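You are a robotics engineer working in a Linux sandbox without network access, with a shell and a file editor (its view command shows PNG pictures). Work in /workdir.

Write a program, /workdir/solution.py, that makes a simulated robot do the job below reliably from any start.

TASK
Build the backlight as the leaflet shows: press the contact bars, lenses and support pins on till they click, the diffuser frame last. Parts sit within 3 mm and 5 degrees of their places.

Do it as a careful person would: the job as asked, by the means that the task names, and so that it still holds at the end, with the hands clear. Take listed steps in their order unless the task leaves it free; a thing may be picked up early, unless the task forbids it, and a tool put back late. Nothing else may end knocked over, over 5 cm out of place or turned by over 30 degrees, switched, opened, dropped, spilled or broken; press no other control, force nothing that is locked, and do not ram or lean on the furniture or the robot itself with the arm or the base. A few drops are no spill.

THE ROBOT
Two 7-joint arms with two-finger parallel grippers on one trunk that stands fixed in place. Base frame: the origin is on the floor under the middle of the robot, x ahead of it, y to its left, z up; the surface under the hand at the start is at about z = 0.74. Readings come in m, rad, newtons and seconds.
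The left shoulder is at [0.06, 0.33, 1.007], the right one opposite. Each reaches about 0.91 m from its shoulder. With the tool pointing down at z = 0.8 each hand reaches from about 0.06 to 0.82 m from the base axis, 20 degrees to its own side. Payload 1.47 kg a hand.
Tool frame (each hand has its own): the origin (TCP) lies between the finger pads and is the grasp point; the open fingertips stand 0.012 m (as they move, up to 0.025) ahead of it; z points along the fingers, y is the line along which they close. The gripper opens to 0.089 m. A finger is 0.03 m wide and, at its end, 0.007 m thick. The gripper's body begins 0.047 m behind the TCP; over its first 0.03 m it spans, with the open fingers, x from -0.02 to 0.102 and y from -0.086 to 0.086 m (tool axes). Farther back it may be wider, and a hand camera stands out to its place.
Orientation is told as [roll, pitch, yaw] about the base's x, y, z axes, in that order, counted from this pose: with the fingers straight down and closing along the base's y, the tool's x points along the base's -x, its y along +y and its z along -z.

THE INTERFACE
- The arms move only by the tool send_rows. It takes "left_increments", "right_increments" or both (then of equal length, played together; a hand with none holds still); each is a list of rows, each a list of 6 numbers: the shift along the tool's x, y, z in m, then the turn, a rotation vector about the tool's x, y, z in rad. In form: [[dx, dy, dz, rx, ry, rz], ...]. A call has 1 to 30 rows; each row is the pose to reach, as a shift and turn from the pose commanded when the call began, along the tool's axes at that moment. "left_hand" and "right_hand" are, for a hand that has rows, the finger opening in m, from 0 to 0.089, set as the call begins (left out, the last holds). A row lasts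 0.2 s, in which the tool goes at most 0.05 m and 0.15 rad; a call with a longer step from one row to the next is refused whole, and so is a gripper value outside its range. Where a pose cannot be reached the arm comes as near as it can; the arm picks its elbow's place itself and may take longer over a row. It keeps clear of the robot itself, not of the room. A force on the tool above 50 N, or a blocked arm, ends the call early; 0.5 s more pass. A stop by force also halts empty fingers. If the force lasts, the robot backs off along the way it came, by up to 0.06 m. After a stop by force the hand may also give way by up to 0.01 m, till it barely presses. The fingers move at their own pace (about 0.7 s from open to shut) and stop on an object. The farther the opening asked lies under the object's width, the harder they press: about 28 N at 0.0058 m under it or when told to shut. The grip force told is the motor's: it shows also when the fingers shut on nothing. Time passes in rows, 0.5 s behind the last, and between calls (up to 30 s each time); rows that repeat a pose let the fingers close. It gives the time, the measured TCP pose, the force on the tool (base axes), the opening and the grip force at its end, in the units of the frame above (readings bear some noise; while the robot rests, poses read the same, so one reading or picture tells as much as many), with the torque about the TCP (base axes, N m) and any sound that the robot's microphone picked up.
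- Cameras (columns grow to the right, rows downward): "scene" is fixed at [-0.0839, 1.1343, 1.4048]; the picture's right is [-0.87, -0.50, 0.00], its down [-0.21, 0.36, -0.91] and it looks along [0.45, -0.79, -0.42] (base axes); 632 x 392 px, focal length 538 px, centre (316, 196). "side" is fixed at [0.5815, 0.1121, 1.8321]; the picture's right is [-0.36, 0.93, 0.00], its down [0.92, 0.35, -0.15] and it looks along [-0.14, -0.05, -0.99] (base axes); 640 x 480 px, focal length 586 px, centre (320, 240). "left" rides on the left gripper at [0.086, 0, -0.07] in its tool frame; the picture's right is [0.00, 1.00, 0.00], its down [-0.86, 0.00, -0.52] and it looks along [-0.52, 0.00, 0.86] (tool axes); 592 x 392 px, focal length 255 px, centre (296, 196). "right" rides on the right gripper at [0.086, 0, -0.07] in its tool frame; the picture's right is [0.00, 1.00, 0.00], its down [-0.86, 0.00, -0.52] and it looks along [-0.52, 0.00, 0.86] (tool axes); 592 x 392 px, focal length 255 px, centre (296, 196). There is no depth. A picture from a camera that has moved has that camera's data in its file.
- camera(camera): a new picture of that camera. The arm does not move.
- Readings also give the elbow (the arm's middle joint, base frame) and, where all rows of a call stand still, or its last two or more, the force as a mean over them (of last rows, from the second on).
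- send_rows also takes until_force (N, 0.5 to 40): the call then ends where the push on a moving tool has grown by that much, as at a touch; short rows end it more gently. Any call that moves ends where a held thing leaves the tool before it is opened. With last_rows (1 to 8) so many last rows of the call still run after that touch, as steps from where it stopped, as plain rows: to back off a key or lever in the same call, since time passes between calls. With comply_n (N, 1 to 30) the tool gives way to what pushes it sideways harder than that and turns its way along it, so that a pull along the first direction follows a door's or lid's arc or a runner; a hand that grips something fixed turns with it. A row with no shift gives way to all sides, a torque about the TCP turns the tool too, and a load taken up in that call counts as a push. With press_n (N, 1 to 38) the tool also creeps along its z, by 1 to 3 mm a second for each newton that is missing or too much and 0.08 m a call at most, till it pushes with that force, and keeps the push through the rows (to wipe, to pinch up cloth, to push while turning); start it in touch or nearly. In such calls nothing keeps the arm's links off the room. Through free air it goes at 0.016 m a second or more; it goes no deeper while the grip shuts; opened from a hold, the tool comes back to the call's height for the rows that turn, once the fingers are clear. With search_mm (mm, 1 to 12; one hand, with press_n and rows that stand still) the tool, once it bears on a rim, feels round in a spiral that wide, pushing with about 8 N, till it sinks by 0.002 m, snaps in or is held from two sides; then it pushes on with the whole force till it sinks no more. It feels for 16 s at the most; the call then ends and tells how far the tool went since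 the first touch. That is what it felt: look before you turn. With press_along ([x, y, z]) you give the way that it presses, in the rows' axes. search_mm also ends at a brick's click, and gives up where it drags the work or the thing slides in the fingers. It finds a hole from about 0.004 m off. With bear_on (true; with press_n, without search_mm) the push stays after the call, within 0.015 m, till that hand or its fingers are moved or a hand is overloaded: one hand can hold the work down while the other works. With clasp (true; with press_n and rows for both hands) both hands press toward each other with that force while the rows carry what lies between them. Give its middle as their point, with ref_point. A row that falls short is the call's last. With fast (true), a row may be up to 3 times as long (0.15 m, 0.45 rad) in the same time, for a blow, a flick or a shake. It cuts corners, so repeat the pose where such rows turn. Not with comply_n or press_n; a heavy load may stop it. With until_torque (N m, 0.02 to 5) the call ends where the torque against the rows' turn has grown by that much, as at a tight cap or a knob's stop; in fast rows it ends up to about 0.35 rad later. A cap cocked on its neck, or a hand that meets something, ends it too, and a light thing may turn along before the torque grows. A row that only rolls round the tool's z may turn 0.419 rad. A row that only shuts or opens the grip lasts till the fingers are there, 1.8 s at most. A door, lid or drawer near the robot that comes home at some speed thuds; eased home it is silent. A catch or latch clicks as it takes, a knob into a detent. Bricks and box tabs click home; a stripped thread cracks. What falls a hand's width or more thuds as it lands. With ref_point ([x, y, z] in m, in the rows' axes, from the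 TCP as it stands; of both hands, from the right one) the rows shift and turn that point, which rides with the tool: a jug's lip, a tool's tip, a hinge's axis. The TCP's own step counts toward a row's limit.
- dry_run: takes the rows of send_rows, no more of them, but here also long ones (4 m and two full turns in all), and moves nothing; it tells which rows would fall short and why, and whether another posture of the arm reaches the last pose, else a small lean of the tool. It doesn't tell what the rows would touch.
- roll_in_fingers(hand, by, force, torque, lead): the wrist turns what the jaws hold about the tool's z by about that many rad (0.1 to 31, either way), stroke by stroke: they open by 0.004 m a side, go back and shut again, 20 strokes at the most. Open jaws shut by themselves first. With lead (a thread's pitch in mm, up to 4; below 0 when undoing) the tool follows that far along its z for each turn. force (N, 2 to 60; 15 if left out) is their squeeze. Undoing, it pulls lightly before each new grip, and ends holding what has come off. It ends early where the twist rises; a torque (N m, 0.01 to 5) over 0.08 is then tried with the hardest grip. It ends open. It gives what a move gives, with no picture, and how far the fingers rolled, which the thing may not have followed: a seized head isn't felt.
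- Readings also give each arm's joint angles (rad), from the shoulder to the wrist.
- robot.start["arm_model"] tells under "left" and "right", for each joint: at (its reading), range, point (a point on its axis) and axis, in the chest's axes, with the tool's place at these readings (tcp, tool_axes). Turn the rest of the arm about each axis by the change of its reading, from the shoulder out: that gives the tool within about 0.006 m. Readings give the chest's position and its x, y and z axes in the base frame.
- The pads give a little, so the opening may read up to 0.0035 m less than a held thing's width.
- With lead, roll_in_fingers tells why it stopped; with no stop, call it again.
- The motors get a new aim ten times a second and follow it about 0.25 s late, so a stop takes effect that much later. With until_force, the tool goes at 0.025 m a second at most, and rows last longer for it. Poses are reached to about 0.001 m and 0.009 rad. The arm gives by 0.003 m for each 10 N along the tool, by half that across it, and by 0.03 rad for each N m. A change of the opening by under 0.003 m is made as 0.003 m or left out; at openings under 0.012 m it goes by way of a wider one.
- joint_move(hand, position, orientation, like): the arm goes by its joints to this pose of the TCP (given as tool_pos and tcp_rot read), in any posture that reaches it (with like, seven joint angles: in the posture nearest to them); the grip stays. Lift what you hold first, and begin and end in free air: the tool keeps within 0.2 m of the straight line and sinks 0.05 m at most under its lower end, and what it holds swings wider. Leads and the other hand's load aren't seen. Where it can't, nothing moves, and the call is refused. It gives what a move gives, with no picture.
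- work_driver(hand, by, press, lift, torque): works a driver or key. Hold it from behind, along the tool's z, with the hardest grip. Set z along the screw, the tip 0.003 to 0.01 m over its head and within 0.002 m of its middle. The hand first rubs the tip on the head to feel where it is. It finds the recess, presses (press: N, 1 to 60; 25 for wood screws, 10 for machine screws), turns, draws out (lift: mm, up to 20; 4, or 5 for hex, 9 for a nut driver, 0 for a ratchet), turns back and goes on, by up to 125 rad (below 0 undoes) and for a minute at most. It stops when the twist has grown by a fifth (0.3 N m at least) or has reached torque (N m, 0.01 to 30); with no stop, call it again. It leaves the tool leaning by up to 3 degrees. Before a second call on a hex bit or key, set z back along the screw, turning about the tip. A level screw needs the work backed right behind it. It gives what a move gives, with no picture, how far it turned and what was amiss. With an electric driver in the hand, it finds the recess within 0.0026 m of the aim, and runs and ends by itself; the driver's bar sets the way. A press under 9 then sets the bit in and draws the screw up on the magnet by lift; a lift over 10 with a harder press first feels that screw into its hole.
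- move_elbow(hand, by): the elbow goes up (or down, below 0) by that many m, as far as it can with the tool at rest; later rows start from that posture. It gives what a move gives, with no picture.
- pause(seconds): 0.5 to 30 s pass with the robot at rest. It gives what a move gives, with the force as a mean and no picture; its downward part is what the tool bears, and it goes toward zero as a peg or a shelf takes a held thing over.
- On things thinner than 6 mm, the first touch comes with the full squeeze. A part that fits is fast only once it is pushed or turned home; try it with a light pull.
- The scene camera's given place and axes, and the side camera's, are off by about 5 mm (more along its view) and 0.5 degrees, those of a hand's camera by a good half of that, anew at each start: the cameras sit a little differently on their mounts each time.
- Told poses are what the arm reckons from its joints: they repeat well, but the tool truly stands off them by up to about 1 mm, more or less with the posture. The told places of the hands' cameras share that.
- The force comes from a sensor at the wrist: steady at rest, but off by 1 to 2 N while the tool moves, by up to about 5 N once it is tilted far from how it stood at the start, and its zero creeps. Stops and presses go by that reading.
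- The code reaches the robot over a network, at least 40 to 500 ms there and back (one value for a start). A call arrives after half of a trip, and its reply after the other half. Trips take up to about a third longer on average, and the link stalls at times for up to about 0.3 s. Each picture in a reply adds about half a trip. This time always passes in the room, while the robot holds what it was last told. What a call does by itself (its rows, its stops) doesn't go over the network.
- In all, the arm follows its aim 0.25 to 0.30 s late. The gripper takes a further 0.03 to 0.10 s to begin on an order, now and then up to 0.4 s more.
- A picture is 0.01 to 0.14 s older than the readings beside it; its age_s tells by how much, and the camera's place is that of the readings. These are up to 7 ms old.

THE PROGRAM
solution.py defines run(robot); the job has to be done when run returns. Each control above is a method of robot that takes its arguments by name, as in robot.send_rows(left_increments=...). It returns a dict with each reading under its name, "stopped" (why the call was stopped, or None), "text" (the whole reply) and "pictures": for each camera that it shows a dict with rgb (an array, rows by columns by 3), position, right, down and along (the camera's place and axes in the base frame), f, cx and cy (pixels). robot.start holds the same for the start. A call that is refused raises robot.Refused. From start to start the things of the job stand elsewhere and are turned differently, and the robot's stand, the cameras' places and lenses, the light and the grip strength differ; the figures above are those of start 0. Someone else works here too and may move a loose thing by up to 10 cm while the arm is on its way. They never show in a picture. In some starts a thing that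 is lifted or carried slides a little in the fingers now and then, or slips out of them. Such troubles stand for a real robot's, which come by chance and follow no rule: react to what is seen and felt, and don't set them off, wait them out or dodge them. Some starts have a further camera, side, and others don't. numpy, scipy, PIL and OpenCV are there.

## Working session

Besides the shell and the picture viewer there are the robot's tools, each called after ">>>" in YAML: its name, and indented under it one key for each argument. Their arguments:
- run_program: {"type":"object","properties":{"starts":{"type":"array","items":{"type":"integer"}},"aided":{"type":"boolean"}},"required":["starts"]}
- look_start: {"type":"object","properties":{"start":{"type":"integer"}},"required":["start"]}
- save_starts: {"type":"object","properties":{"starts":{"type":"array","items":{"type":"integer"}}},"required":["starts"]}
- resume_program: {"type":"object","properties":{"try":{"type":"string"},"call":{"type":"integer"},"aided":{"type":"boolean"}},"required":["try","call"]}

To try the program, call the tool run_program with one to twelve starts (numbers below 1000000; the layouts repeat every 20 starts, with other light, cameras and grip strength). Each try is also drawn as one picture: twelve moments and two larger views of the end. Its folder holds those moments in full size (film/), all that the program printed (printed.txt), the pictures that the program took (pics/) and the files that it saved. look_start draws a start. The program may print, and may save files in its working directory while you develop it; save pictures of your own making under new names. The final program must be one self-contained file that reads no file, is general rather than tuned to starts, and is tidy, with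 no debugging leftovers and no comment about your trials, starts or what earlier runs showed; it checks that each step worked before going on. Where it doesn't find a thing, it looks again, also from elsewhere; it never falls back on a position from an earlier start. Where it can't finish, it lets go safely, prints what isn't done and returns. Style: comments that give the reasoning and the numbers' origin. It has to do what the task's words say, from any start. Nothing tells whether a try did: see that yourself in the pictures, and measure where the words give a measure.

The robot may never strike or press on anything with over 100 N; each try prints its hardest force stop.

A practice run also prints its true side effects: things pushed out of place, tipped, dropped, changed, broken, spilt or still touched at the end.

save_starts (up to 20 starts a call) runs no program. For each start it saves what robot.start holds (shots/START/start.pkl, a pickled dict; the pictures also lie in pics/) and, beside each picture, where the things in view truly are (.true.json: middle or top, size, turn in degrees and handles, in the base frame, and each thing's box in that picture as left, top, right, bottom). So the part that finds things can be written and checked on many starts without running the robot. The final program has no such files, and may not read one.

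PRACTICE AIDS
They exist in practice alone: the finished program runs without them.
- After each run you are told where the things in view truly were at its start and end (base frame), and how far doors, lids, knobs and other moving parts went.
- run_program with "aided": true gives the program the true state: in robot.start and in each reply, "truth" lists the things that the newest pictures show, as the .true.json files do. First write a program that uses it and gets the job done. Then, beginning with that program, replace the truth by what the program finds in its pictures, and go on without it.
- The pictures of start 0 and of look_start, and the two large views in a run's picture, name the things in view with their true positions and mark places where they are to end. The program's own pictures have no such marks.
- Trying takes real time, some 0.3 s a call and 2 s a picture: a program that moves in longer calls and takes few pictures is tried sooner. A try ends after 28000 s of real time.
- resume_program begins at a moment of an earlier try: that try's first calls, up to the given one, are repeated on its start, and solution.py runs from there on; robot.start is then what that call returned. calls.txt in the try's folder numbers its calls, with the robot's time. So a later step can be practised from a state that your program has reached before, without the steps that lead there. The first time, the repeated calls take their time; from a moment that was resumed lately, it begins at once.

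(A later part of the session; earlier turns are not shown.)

View /workdir/pics/all_side.png

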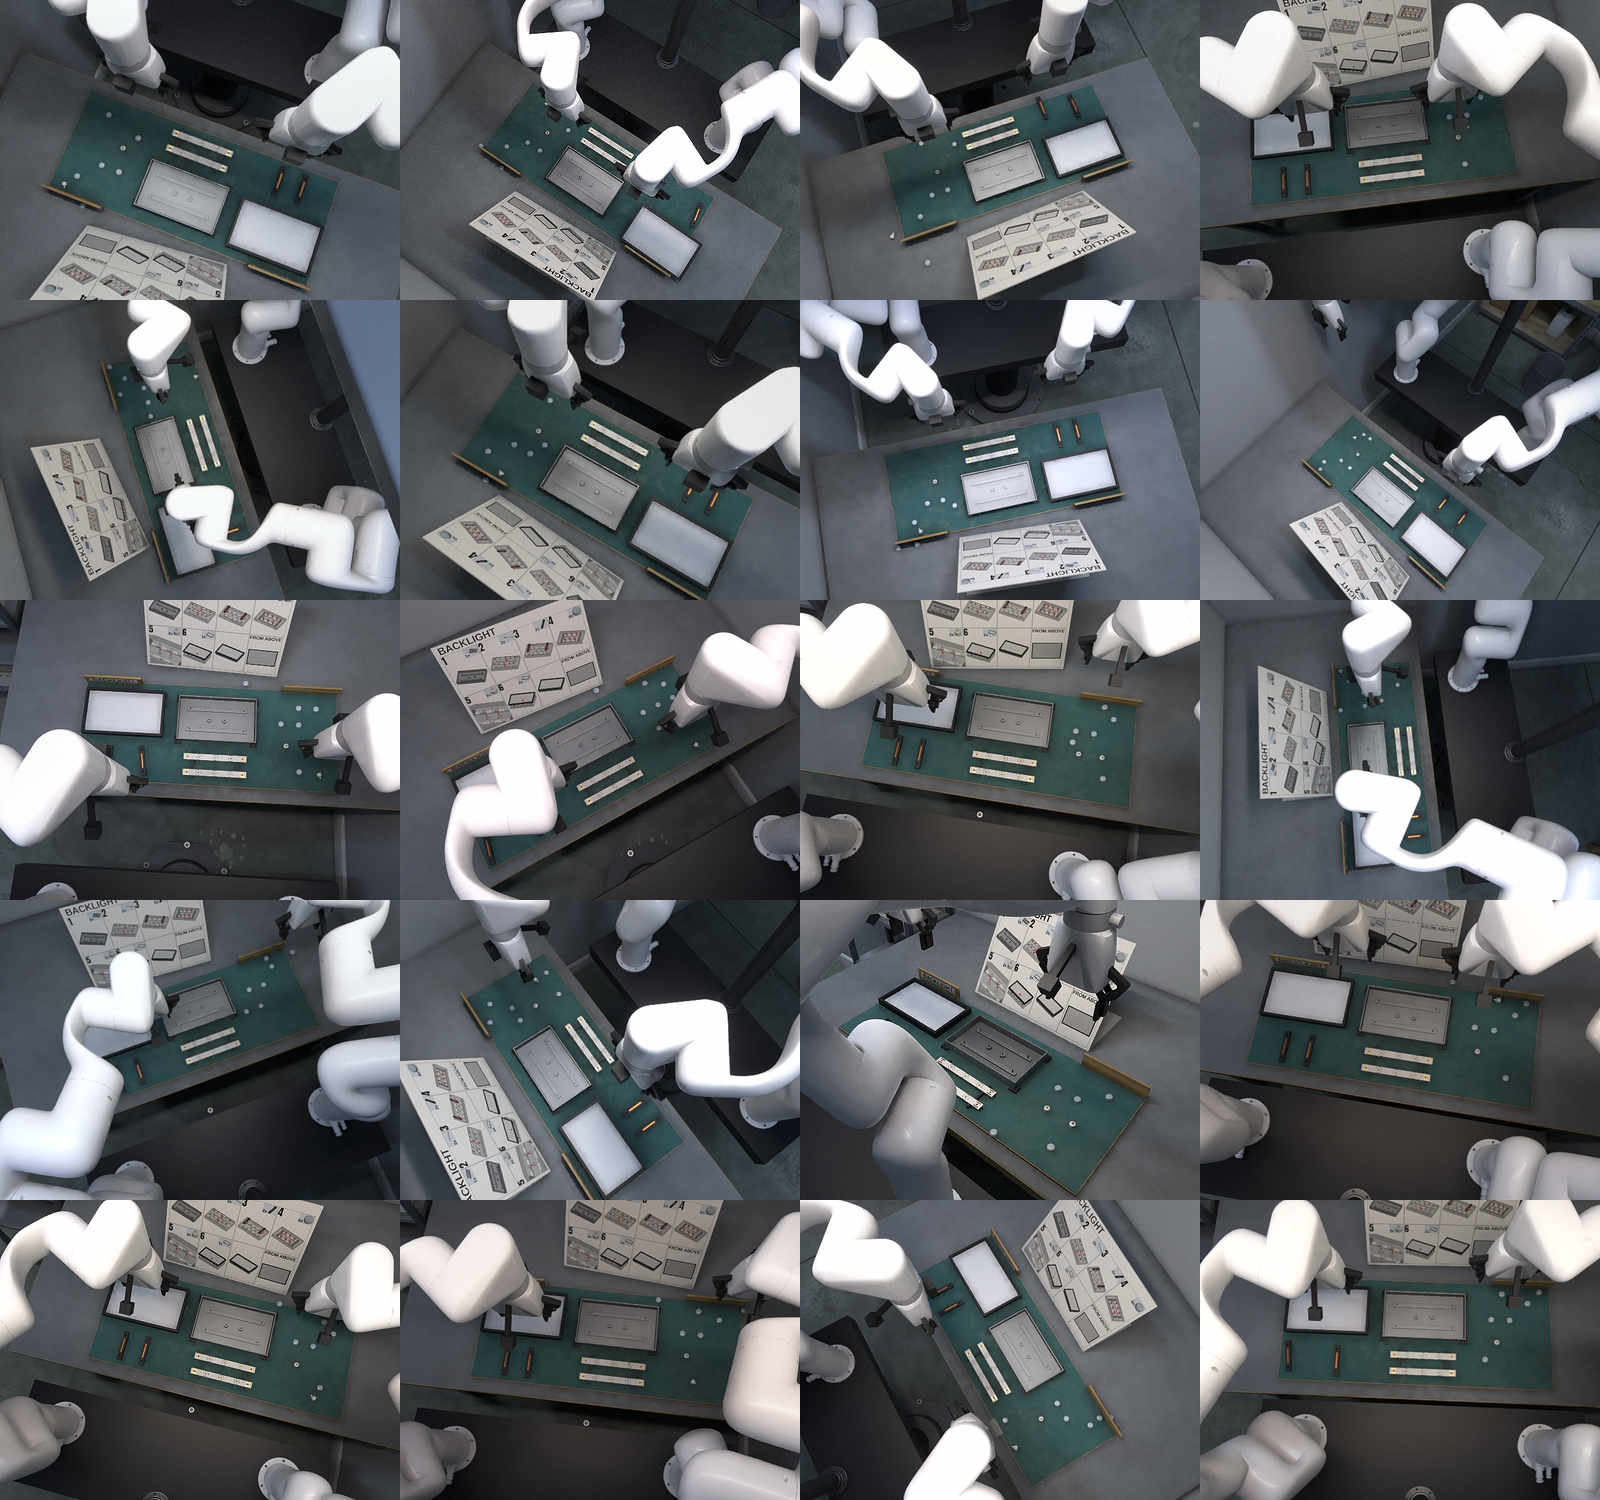

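```bash
cd /workdir; mkdir -p dev; cat > dev/base.py <<'E'
import numpy as np, cv2, pickle, time
from scipy.spatial.transform import Rotation as Rot
R0=np.diag([-1.,1.,-1.])
def ori(roll=0,pitch=0,yaw=0): return Rot.from_euler('xyz',[roll,pitch,yaw]).as_matrix()@R0
class Bot:
    def __init__(s,robot):
        s.r=robot; s.last=dict(robot.start); s.n=0
    def upd(s,rep):
        for k,v in rep.items(): s.last[k]=v
        return rep
    def pose(s,h): return np.array(s.last[h+'_tool_pos']),ori(*s.last[h+'_tcp_rot'])
    def move(s,h,p,R=None,step=0.04,rstep=0.13,grip=None,fix=0,**kw):
        for it in range(fix+1):
            p0,Rc=s.pose(h)
            if R is None: R=Rc
            d=Rc.T@(np.array(p)-p0); w=Rot.from_matrix(Rc.T@R).as_rotvec()
            if it and np.linalg.norm(d)<2e-4 and np.linalg.norm(w)<.003: break
            n=int(max(1,np.ceil(np.linalg.norm(d)/step),np.ceil(np.linalg.norm(w)/rstep)))
            if n>30:
                s.move(h,p0+Rc@d/2,Rc@Rot.from_rotvec(w/2).as_matrix(),step,rstep,grip,**kw)
                return s.move(h,p,R,step,rstep,grip,fix,**kw)
            rows=[list(map(float,np.r_[d,w]*(i+1)/n)) for i in range(n)]
            a={h+'_increments':rows}
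            if grip is not None: a[h+'_hand']=grip
            rep=s.upd(s.r.send_rows(**a,**kw))
            if rep['stopped']: print('stopped',rep['stopped']); break
        return rep
    def grip(s,h,w,n=1):
        return s.upd(s.r.send_rows(**{h+'_increments':[[0.]*6]*n,h+'_hand':w}))
    def pic(s,c,name=None):
        rep=s.upd(s.r.camera(camera=c)); P=rep['pictures'][c]
        if name:
            pickle.dump(dict(P,truth=rep.get('truth'),state={k:v for k,v in s.last.items() if k not in('pictures','truth','arm_model')}),open(name+'.pkl','wb'))
            cv2.imwrite(name+'.png',P['rgb'][:,:,::-1])
        return P
    def cam_at(s,h,target,dist,R,**kw):
        a=R@np.array([-0.517,0,0.856]); c=np.array(target)-dist*a
        return s.move(h,c-R@np.array([.086,0,-.07]),R,**kw)
def T(st,name): 
    return [t for t in st['truth'] if name in t['name']]
E
cat dev/base.py > solution.py; cat >> solution.py <<'E'
def run(robot):
    b=Bot(robot)
    print(type(robot.start['truth']), str(robot.start['truth'])[:300])
    pan=np.array(T(robot.start,'pan')[0]['centre'])
    L=np.array(T(robot.start,'leaflet')[0]['centre'])
    rep=b.move('left',[.35,.4,1.05],ori())
    print(rep['text']); print(rep.keys(), list(rep.get('pictures',{})))
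    R=ori(0,-0.35,0)
    for i,(dy,dz) in enumerate([(0,0),(-.1,.05),(0,.05),(.1,.05),(.1,-.04),(0,-.04),(-.1,-.04)]):
        b.cam_at('right',L+[dz*.7,dy-.0,dz],.27 if i==0 else .17,R,fix=1)
        print(b.last['t'],b.pose('right')[0])
        b.pic('right',f'leaf{i}')
    b.move('right',[.45,-.1,.95],ori())
    for n,d,dist in (('pan',[0,0,0],.22),('panL',[0,.06,0],.15),('panR',[0,-.06,0],.15),('strips',[-.143,0,0],.19),('stripR',[-.143,-.06,0],.135),('stripL',[-.143,.06,0],.135)):
        b.cam_at('right',pan+d,dist,ori(),fix=1); b.pic('right',n)
    b.move('right',[.4,-.3,.85],ori())
    for i,t in enumerate(T(robot.start,'pin')+T(robot.start,'lens')[:2]):
        b.cam_at('right',np.array(t['centre'])+[0,0,0.00],.125,ori(),fix=1); b.pic('right',f'small{i}')
        b.move('right',b.pose('right')[0]+[0,0,.04])
    b.move('right',[.4,-.3,.95],ori())
    b.cam_at('left',pan+[-.143,.285,0],.14,ori(),fix=1); b.pic('left','bars')
    b.cam_at('left',pan+[.01,.288,0],.22,ori(),fix=1); b.pic('left','frame')
E
```

```text
(no output)
```

>>> run_program:
  starts: [3]
  aided: true

```text
start 3: the program ran to its end; ended at 83 s after 65 calls; force stops 0; side effects: none; picture: runs/002_start3/film.png
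truly, at the start (base frame, m): led strip middle [0.306, -0.095, 0.761], turned -90.0 degrees; led strip middle [0.354, -0.095, 0.761], turned -90.0 degrees; led lens middle [0.473, -0.295, 0.754], turned -90.0 degrees; led lens middle [0.473, -0.35, 0.754], turned -90.0 degrees; led lens middle [0.563, -0.351, 0.754], turned 89.0 degrees; led lens middle [0.317, -0.316, 0.754], turned 131.0 degrees; led lens middle [0.563, -0.469, 0.754], turned -27.0 degrees; led lens middle [0.528, -0.405, 0.754], turned -90.0 degrees; support pin middle [0.403, -0.31, 0.759], turned -90.0 degrees; contact bar middle [0.33, 0.225, 0.755], turned -90.0 degrees; support pin middle [0.434, -0.338, 0.757], turned 39.0 degrees; contact bar middle [0.33, 0.155, 0.755], turned -90.0 degrees; diffuser frame middle [0.483, 0.193, 0.761], turned -90.0 degrees; backlight pan middle [0.473, -0.095, 0.764], turned -90.0 degrees; backlight work board middle [0.428, -0.075, 0.766], turned -90.0 degrees; backlight leaflet middle [0.737, -0.059, 0.873], turned -84.0 degrees
truly, at the end (base frame, m): led strip middle [0.306, -0.095, 0.761], turned -90.0 degrees; led strip middle [0.354, -0.095, 0.761], turned -90.0 degrees; led lens middle [0.473, -0.295, 0.754], turned -90.0 degrees; led lens middle [0.473, -0.35, 0.754], turned -90.0 degrees; led lens middle [0.563, -0.351, 0.754], turned 89.0 degrees; led lens middle [0.317, -0.316, 0.754], turned 131.0 degrees; led lens middle [0.528, -0.405, 0.754], turned -90.0 degrees; support pin middle [0.403, -0.31, 0.759], turned -90.0 degrees; contact bar middle [0.33, 0.225, 0.755], turned -90.0 degrees; support pin middle [0.434, -0.338, 0.757], turned 39.0 degrees; contact bar middle [0.33, 0.155, 0.755], turned -90.0 degrees; diffuser frame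 middle [0.483, 0.193, 0.761], turned -90.0 degrees; backlight pan middle [0.473, -0.095, 0.764], turned -90.0 degrees; backlight work board middle [0.428, -0.075, 0.766], turned -90.0 degrees; backlight leaflet middle [0.737, -0.059, 0.873], turned -84.0 degrees
<class 'list'> [{'name': 'led strip', 'centre': [0.306, -0.095, 0.761], 'size': [0.19, 0.018, 0.004], 'yaw': -90.0, 'tilt': 0, 'foot_top_z': [0.759, 0.763]}, {'name': 'led strip', 'centre': [0.354, -0.095, 0.761], 'size': [0.19, 0.018, 0.004], 'yaw': -90.0, 'tilt': 0, 'foot_top_z': [0.759, 0.763]}, {'name': 'led l
t: 2.5
left_tool_pos: [0.3499, 0.3992, 1.0493]
left_tcp_rot: [-0.001, 0.0, -0.002]
left_force: [0.2, -0.4, 0.4]
left_moment: [0.03, 0.04, -0.01]
left_grip_width: 0.0887
left_grip_force: 0.2
left_joint angles: [0.63, -0.803, -0.592, 2.335, -0.41, 1.522, -2.927]
left_elbow: [-0.069, 0.4599, 1.242]
right_tool_pos: [0.3974, -0.238, 1.0569]
right_tcp_rot: [0.0, 0.0, 0.0]
right_force: [-0.5, -0.2, -0.2]
right_moment: [0.03, -0.08, -0.01]
right_grip_width: 0.0887
right_grip_force: 0.1
right_joint angles: [1.321, -0.684, -0.763, 2.182, -0.454, 1.501, -2.424]
right_elbow: [0.0569, -0.49, 1.258]
left joints allow a turn about the tool's z of: [1.222, -6.283]
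chest position: [-0.0001, -0.0002, 1.007]
chest axes: [[1.0, 0.0, 0.0], [0.0, 1.0, 0.0002], [0.0, -0.0002, 1.0]]
dict_keys(['stopped', 'text', 't', 'left_tool_pos', 'left_tcp_rot', 'left_force', 'left_moment', 'left_grip_width', 'left_grip_force', 'left_joint angles', 'left_elbow', 'right_tool_pos', 'right_tcp_rot', 'right_force', 'right_moment', 'right_grip_width', 'right_grip_force', 'right_joint angles', 'right_elbow', "left joints allow a turn about the tool's z of", 'chest position', 'chest axes', 'truth', 'pictures']) []
6.0 [ 0.6313 -0.0586  1.0057]
9.2 [ 0.7439 -0.1595  0.9935]
13.8 [ 0.743  -0.057   0.9938]
17.1 [0.7428 0.0173 0.9923]
20.4 [0.6814 0.0412 0.9033]
24.8 [ 0.6817 -0.0605  0.9034]
29.4 [ 0.6811 -0.1599  0.9026]
```

```bash
cd /workdir; ls runs/002_start3 runs/002_start3/*/; cat > dev/mont.py <<'E'
import sys,cv2,numpy as np
# mont.py out cols scale files...
out,cols,sc=sys.argv[1],int(sys.argv[2]),float(sys.argv[3]); fs=sys.argv[4:]
ims=[]
for f in fs:
    crop=None
    if ':' in f: f,c=f.split(':'); crop=list(map(int,c.split(',')))
    im=cv2.imread(f)
    if crop: im=im[crop[1]:crop[3],crop[0]:crop[2]]
    im=cv2.resize(im,None,fx=sc,fy=sc,interpolation=cv2.INTER_CUBIC if sc>1 else cv2.INTER_AREA)
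    cv2.putText(im,f.split('/')[-1][:-4],(3,12),0,.45,(0,255,255),1)
    ims.append(im)
h=max(i.shape[0] for i in ims); w=max(i.shape[1] for i in ims)
W=np.zeros((h*((len(ims)+cols-1)//cols),w*cols,3),np.uint8)
for k,i in enumerate(ims): W[k//cols*h:k//cols*h+i.shape[0],k%cols*w:k%cols*w+i.shape[1]]=i
cv2.imwrite(out,W)
E
cd runs/002_start3; python3 ../../dev/mont.py ../../pics/m.png 3 1 leaf*.png
```

```text
runs/002_start3:
bars.pkl
bars.png
calls.txt
film
film.png
frame.pkl
frame.png
leaf0.pkl
leaf0.png
leaf1.pkl
leaf1.png
leaf2.pkl
leaf2.png
leaf3.pkl
leaf3.png
leaf4.pkl
leaf4.png
leaf5.pkl
leaf5.png
leaf6.pkl
leaf6.png
pan.pkl
pan.png
panL.pkl
panL.png
panR.pkl
panR.png
pics
printed.txt
small0.pkl
small0.png
small1.pkl
small1.png
small2.pkl
small2.png
small3.pkl
small3.png
solution.py
stripL.pkl
stripL.png
stripR.pkl
stripR.png
strips.pkl
strips.png

runs/002_start3/film/:
00_0s.png
01_6s.png
02_17s.png
03_23s.png
04_29s.png
05_41s.png
06_46s.png
07_57s.png
08_63s.png
09_68s.png
10_79s.png
11_83s.png

runs/002_start3/pics/:
000_left.json
000_left.png
000_right.json
000_right.png
000_scene.json
000_scene.png
000_side.json
000_side.png
005_right.json
005_right.png
008_right.json
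008_right.png
012_right.json
012_right.png
016_right.json
016_right.png
019_right.json
019_right.png
023_right.json
023_right.png
027_right.json
027_right.png
032_right.json
032_right.png
035_right.json
035_right.png
039_right.json
039_right.png
042_right.json
042_right.png
046_right.json
046_right.png
050_right.json
050_right.png
055_right.json
055_right.png
060_right.json
060_right.png
065_right.json
065_right.png
069_right.json
069_right.png
076_left.json
076_left.png
079_left.json
079_left.png
```

View /workdir/pics/m.png

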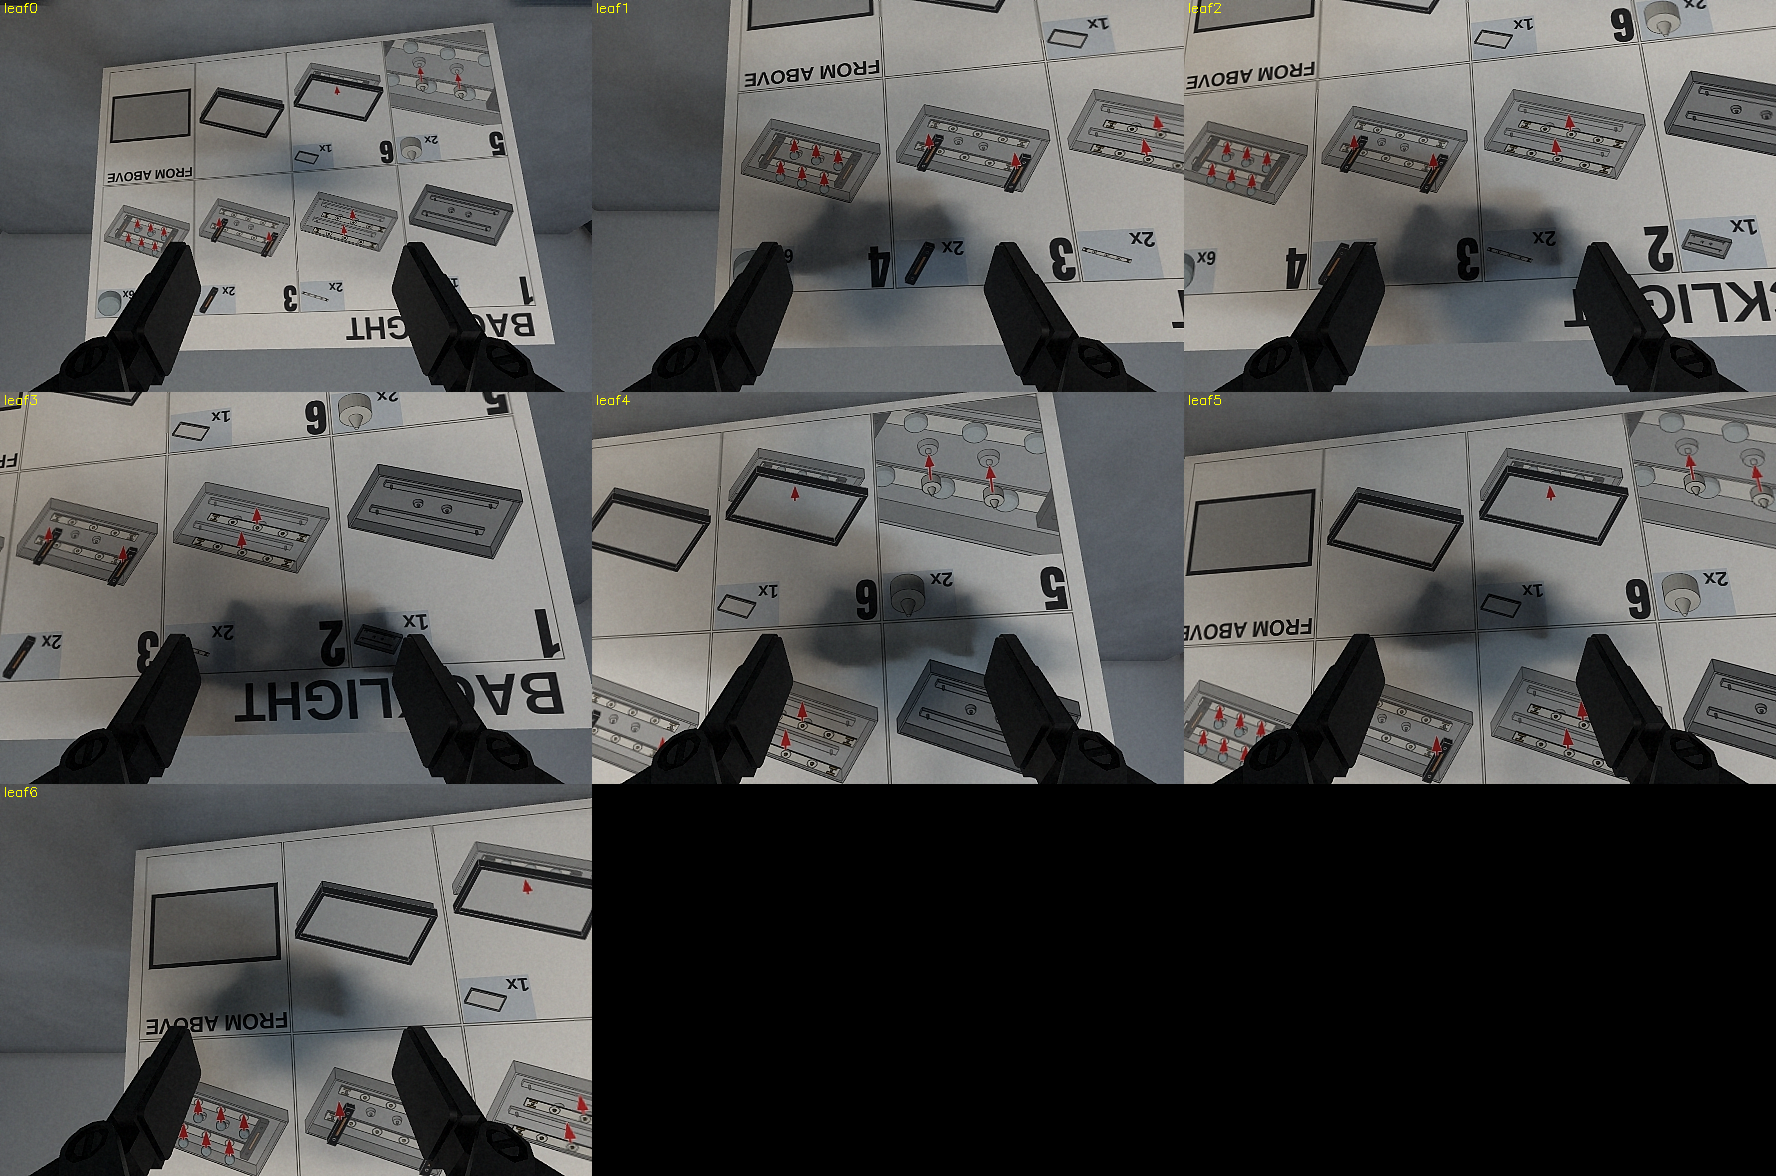

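```bash
cd /workdir/runs/002_start3; python3 -c "
import cv2,numpy as np
def c(f,x0,y0): 
    im=cv2.imread(f)[y0:y0+130,x0:x0+200]; im=cv2.resize(im[::-1,::-1],None,fx=4,fy=4,interpolation=cv2.INTER_CUBIC); return np.clip(im*1.5,0,255).astype('uint8')
cv2.imwrite('../../pics/m.png',np.vstack([np.hstack([c('leaf3.png',335,55),c('leaf3.png',150,70)]),np.hstack([c('leaf1.png',280,85),c('leaf1.png',120,95)])]))
"; python3 ../../dev/mont.py ../../pics/m2.png 2 1.5 pan.png panL.png strips.png stripR.png bars.png frame.png
```

```text
(no output)
```

View /workdir/pics/m.png

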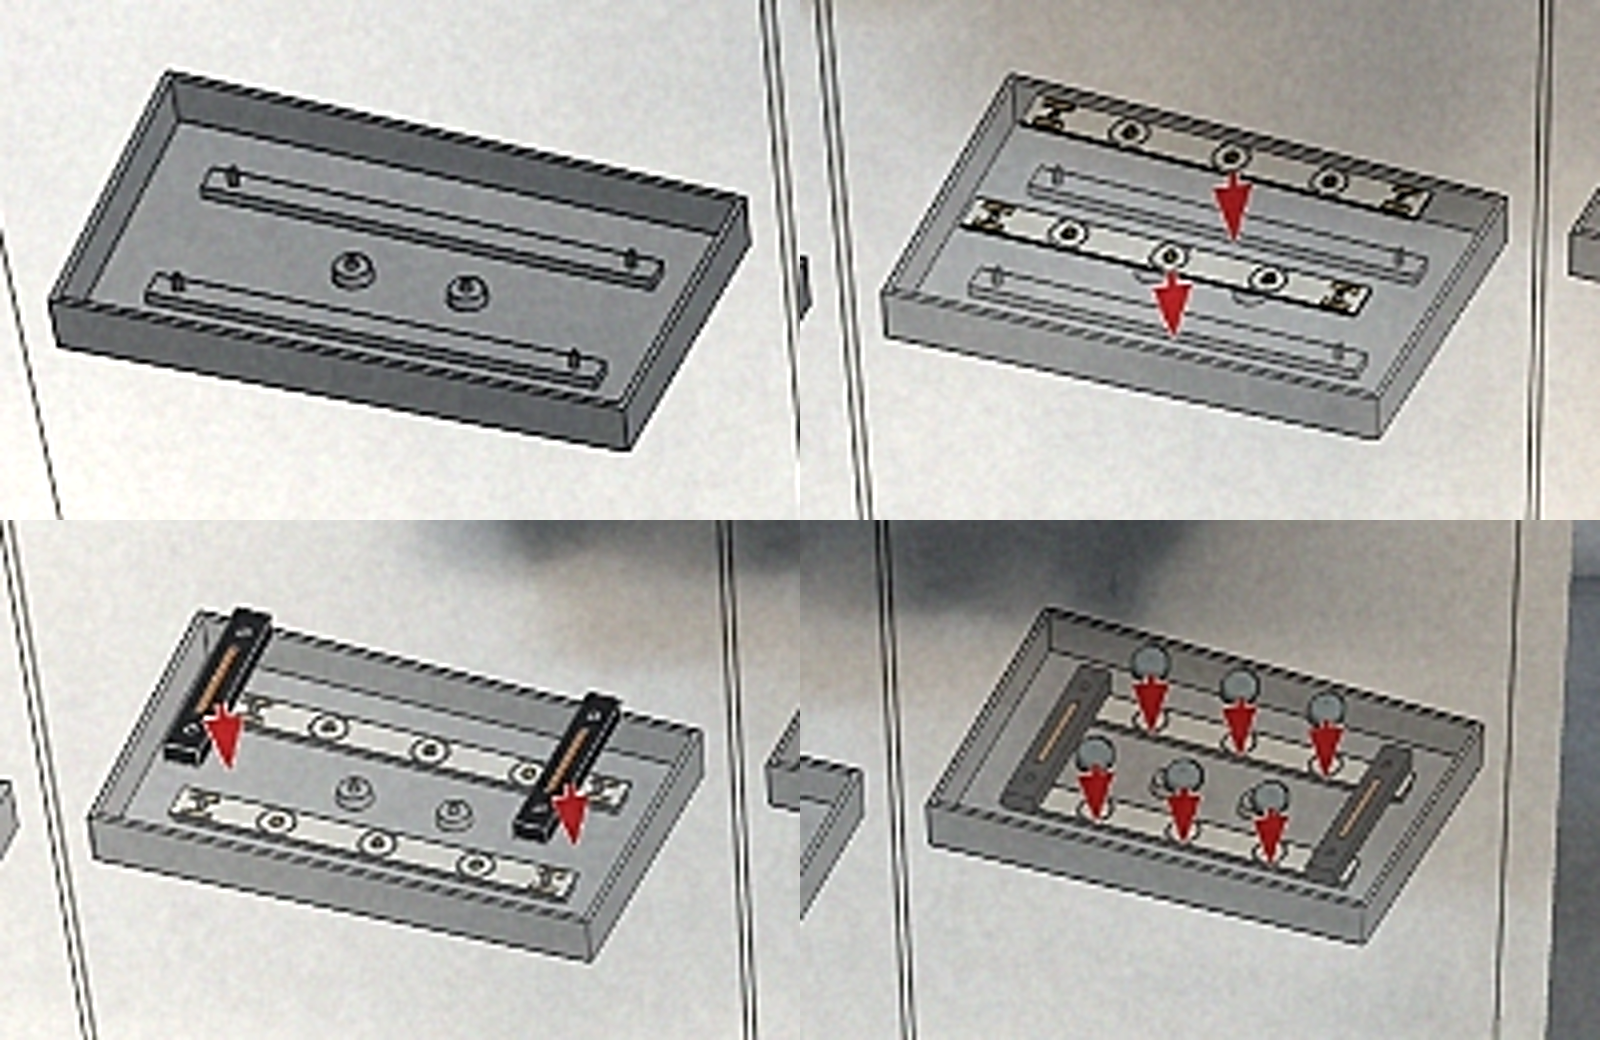

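View /workdir/pics/m2.png

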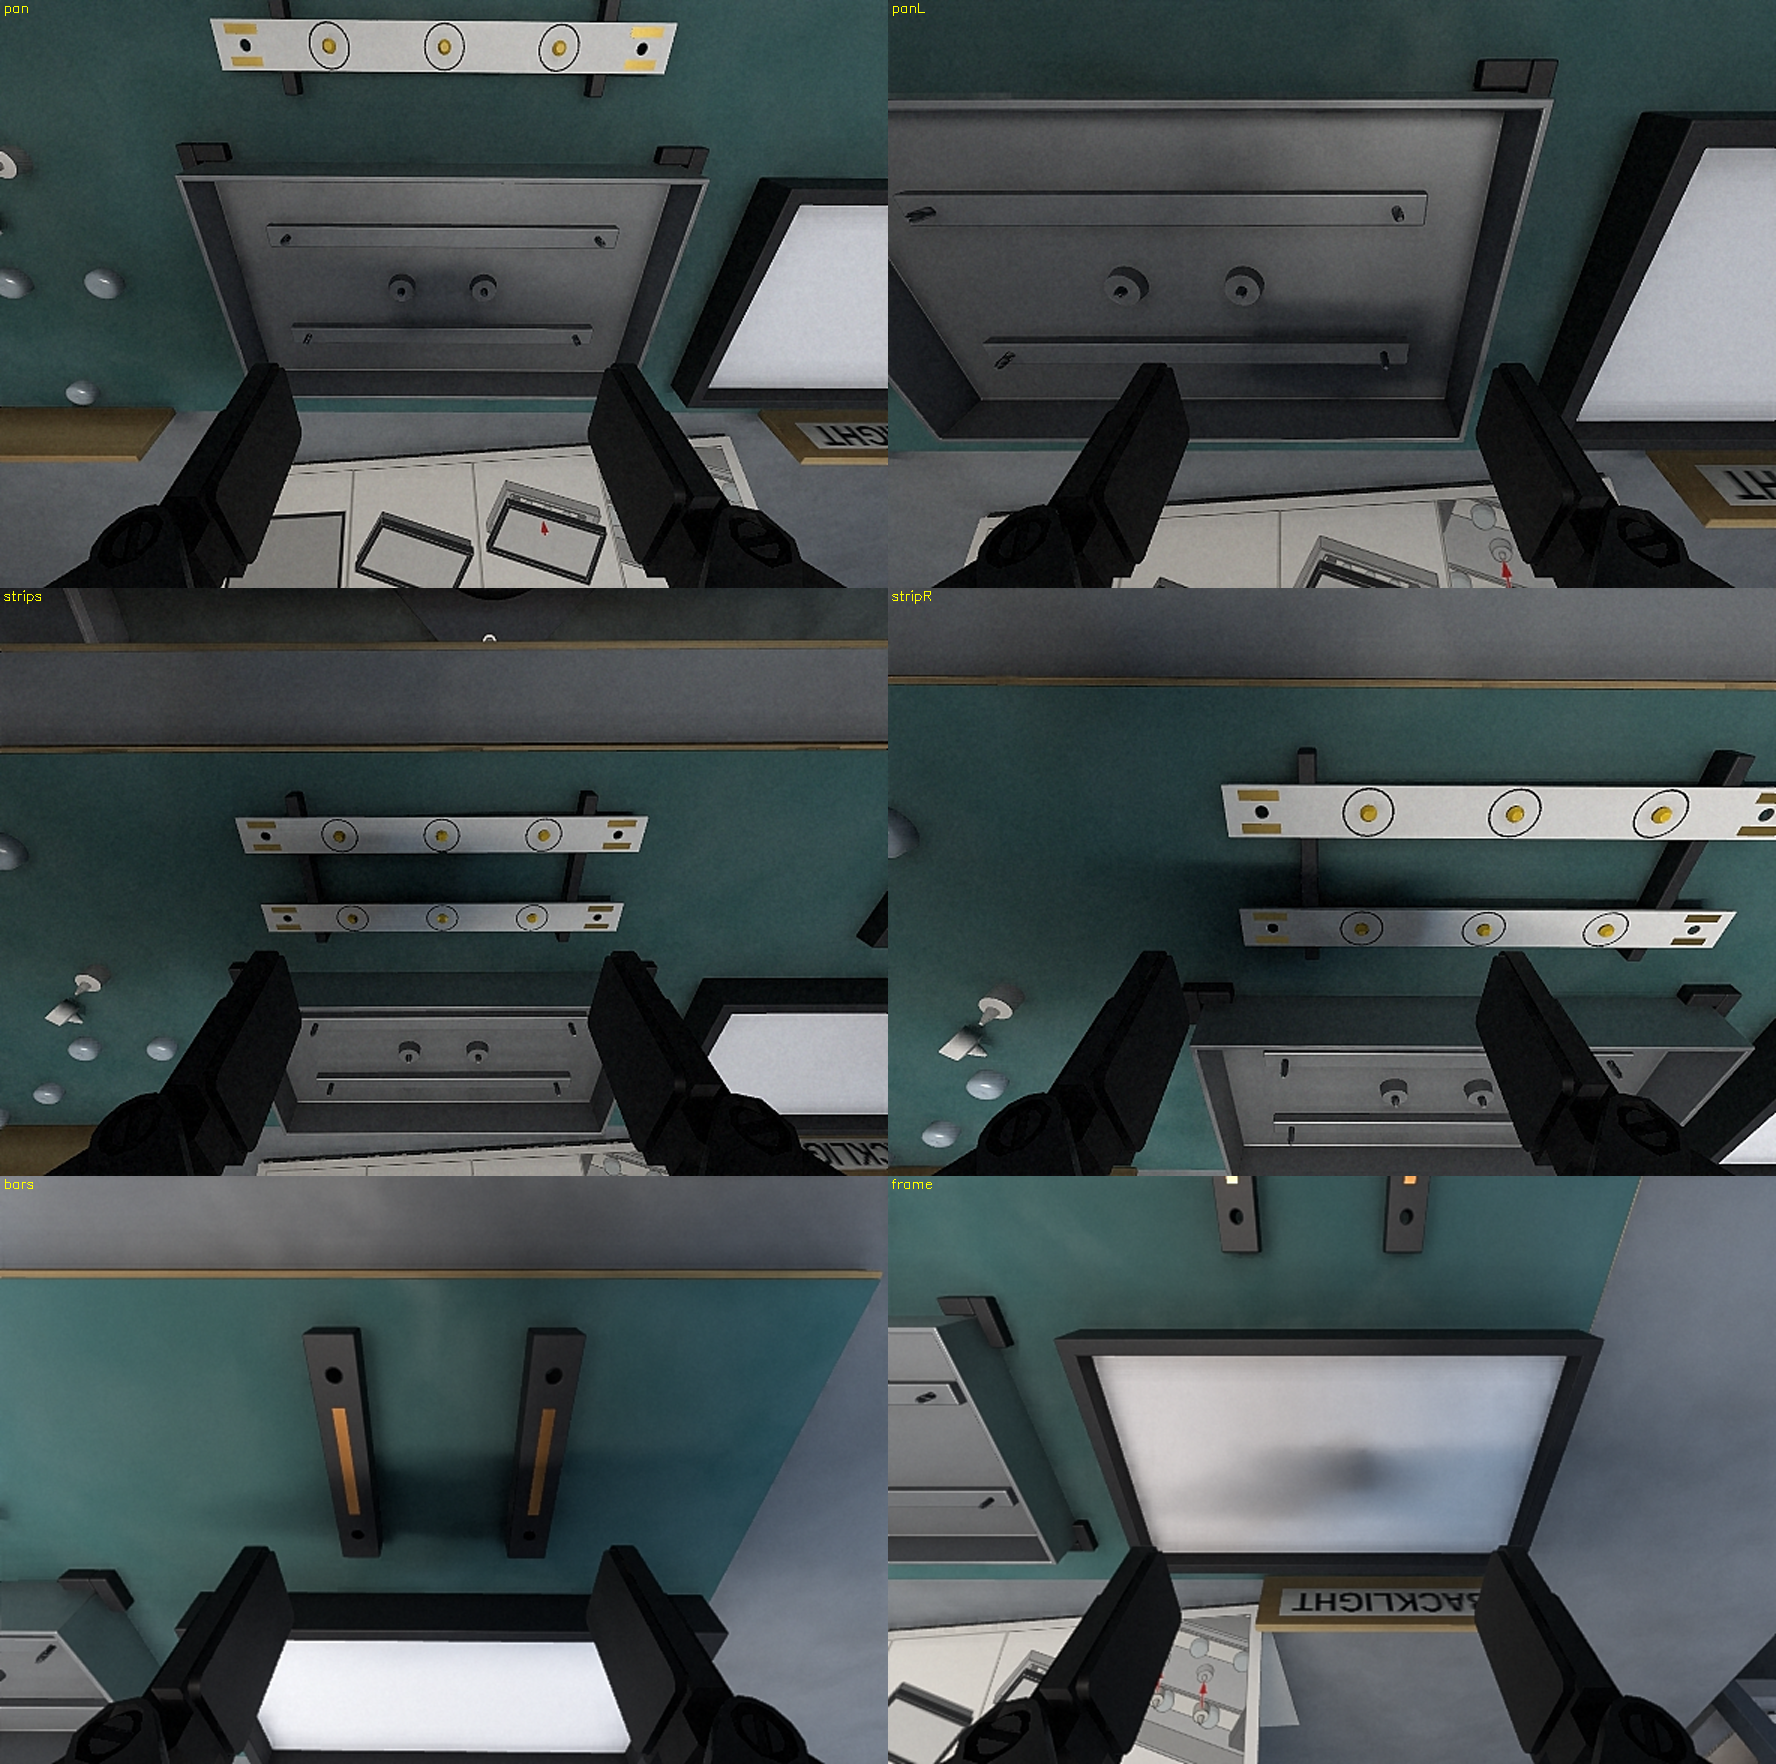

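```bash
cd /workdir/runs/002_start3; python3 ../../dev/mont.py ../../pics/m2.png 2 4 small0.png:200,130,400,270 small1.png:200,130,400,270 small2.png:200,130,400,270 small3.png:200,130,400,270; cat calls.txt | head -20; python3 -c "
import pickle
p=pickle.load(open('small1.pkl','rb')); print(p['state']); print(p['truth'])"
```

```text
1 2.5 s send_rows
2 4.9 s send_rows
3 6.0 s send_rows
4 6.3 s camera
5 8.1 s send_rows
6 9.2 s send_rows
7 9.6 s camera
8 11.9 s send_rows
9 13.8 s send_rows
10 14.2 s camera
11 16.1 s send_rows
12 17.1 s send_rows
13 17.4 s camera
14 19.3 s send_rows
15 20.4 s send_rows
16 20.7 s camera
17 23.1 s send_rows
18 24.8 s send_rows
19 25.2 s camera
20 27.6 s send_rows
{'stopped': None, 'text': 'taken', 't': 63.6, 'left_tool_pos': [0.3495, 0.3998, 1.0491], 'left_tcp_rot': [0.002, 0.0, 0.0], 'left_force': [0.0, 0.2, 0.0], 'left_moment': [-0.03, 0.01, 0.0], 'left_grip_width': 0.0887, 'left_grip_force': 0.1, 'left_joint angles': [0.628, -0.803, -0.588, 2.335, -0.412, 1.522, -2.925], 'left_elbow': [-0.069, 0.4599, 1.242], 'right_tool_pos': [0.4555, -0.3377, 0.7948], 'right_tcp_rot': [-0.002, -0.004, -0.002], 'right_force': [-0.4, 0.1, 0.1], 'right_moment': [-0.03, -0.06, -0.01], 'right_grip_width': 0.0887, 'right_grip_force': 0.0, 'right_joint angles': [1.656, -0.721, -1.693, 2.44, -1.0, 0.894, -2.445], 'right_elbow': [0.129, -0.5229, 1.2231], 'chest position': [-0.0001, -0.0, 1.007], 'chest axes': [[1.0, 0.0, 0.0], [0.0, 1.0, 0.0], [0.0, 0.0, 1.0]], "left joints allow a turn about the tool's z of": [1.222, -6.283], "right joints allow a turn about the tool's z of": [6.109, -0.698], 'taken': '', 'right hand out of reach, approached as far as the arm can': 'row 1 (row 1: the arm is stretched; short by 0.024 m and 0.0 rad)'}
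[{'name': 'led strip', 'centre': [0.306, -0.095, 0.761], 'size': [0.19, 0.018, 0.004], 'yaw': -90.0, 'tilt': 0, 'foot_top_z': [0.759, 0.763]}, {'name': 'led strip', 'centre': [0.354, -0.095, 0.761], 'size': [0.19, 0.018, 0.004], 'yaw': -90.0, 'tilt': 0, 'foot_top_z': [0.759, 0.763]}, {'name': 'led lens', 'centre': [0.473, -0.295, 0.754], 'size': [0.018, 0.018, 0.009], 'yaw': -90.0, 'tilt': 0, 'foot_top_z': [0.75, 0.759]}, {'name': 'led lens', 'centre': [0.473, -0.35, 0.754], 'size': [0.018, 0.018, 0.009], 'yaw': -90.0, 'tilt': 0, 'foot_top_z': [0.75, 0.759]}, {'name': 'led lens', 'centre': [0.563, -0.351, 0.754], 'size': [0.018, 0.018, 0.009], 'yaw': 89.0, 'tilt': 0, 'foot_top_z': [0.75, 0.759]}, {'name': 'led lens', 'centre': [0.317, -0.316, 0.754], 'size': [0.018, 0.018, 0.009], 'yaw': 131.0, 'tilt': 0, 'foot_top_z': [0.75, 0.759]}, {'name': 'led lens', 'centre': [0.563, -0.469, 0.754], 'size': [0.018, 0.018, 0.009], 'yaw': -27.0, 'tilt': 0, 'foot_top_z': [0.75, 0.759]}, {'name': 'led lens', 'centre': [0.528, -0.405, 0.754], 'size': [0.018, 0.018, 0.009], 'yaw': -90.0, 'tilt': 0, 'foot_top_z': [0.75, 0.759]}, {'name': 'support pin', 'centre': [0.403, -0.31, 0.759], 'size': [0.014, 0.014, 0.018], 'yaw': -90.0, 'tilt': 0, 'foot_top_z': [0.75, 0.767]}, {'name': 'contact bar', 'centre': [0.33, 0.225, 0.755], 'size': [0.016, 0.092, 0.011], 'yaw': -90.0, 'tilt': 0, 'foot_top_z': [0.75, 0.761]}, {'name': 'support pin', 'centre': [0.434, -0.338, 0.757], 'size': [0.014, 0.014, 0.018], 'yaw': 39.0, 'tilt': 90, 'foot_top_z': [0.75, 0.764]}, {'name': 'contact bar', 'centre': [0.33, 0.155, 0.755], 'size': [0.016, 0.092, 0.011], 'yaw': -90.0, 'tilt': 0, 'foot_top_z': [0.75, 0.761]}, {'name': 'diffuser frame', 'centre': [0.483, 0.193, 0.761], 'size': [0.248, 0.148, 0.022], 'yaw': -90.0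, 'tilt': 0, 'foot_top_z': [0.75, 0.772]}, {'name': 'backlight pan', 'centre': [0.473, -0.095, 0.764], 'size': [0.24, 0.14, 0.028], 'yaw': -90.0, 'tilt': 0, 'foot_top_z': [0.75, 0.778]}, {'name': 'backlight work board', 'centre': [0.428, -0.075, 0.766], 'size': [0.8, 0.32, 0.052], 'yaw': -90.0, 'tilt': 0, 'foot_top_z': [0.74, 0.792]}, {'name': 'backlight leaflet', 'centre': [0.737, -0.059, 0.873], 'size': [0.42, 0.193, 0.265], 'yaw': -84.0, 'tilt': 0, 'foot_top_z': [0.74, 1.005]}]
```

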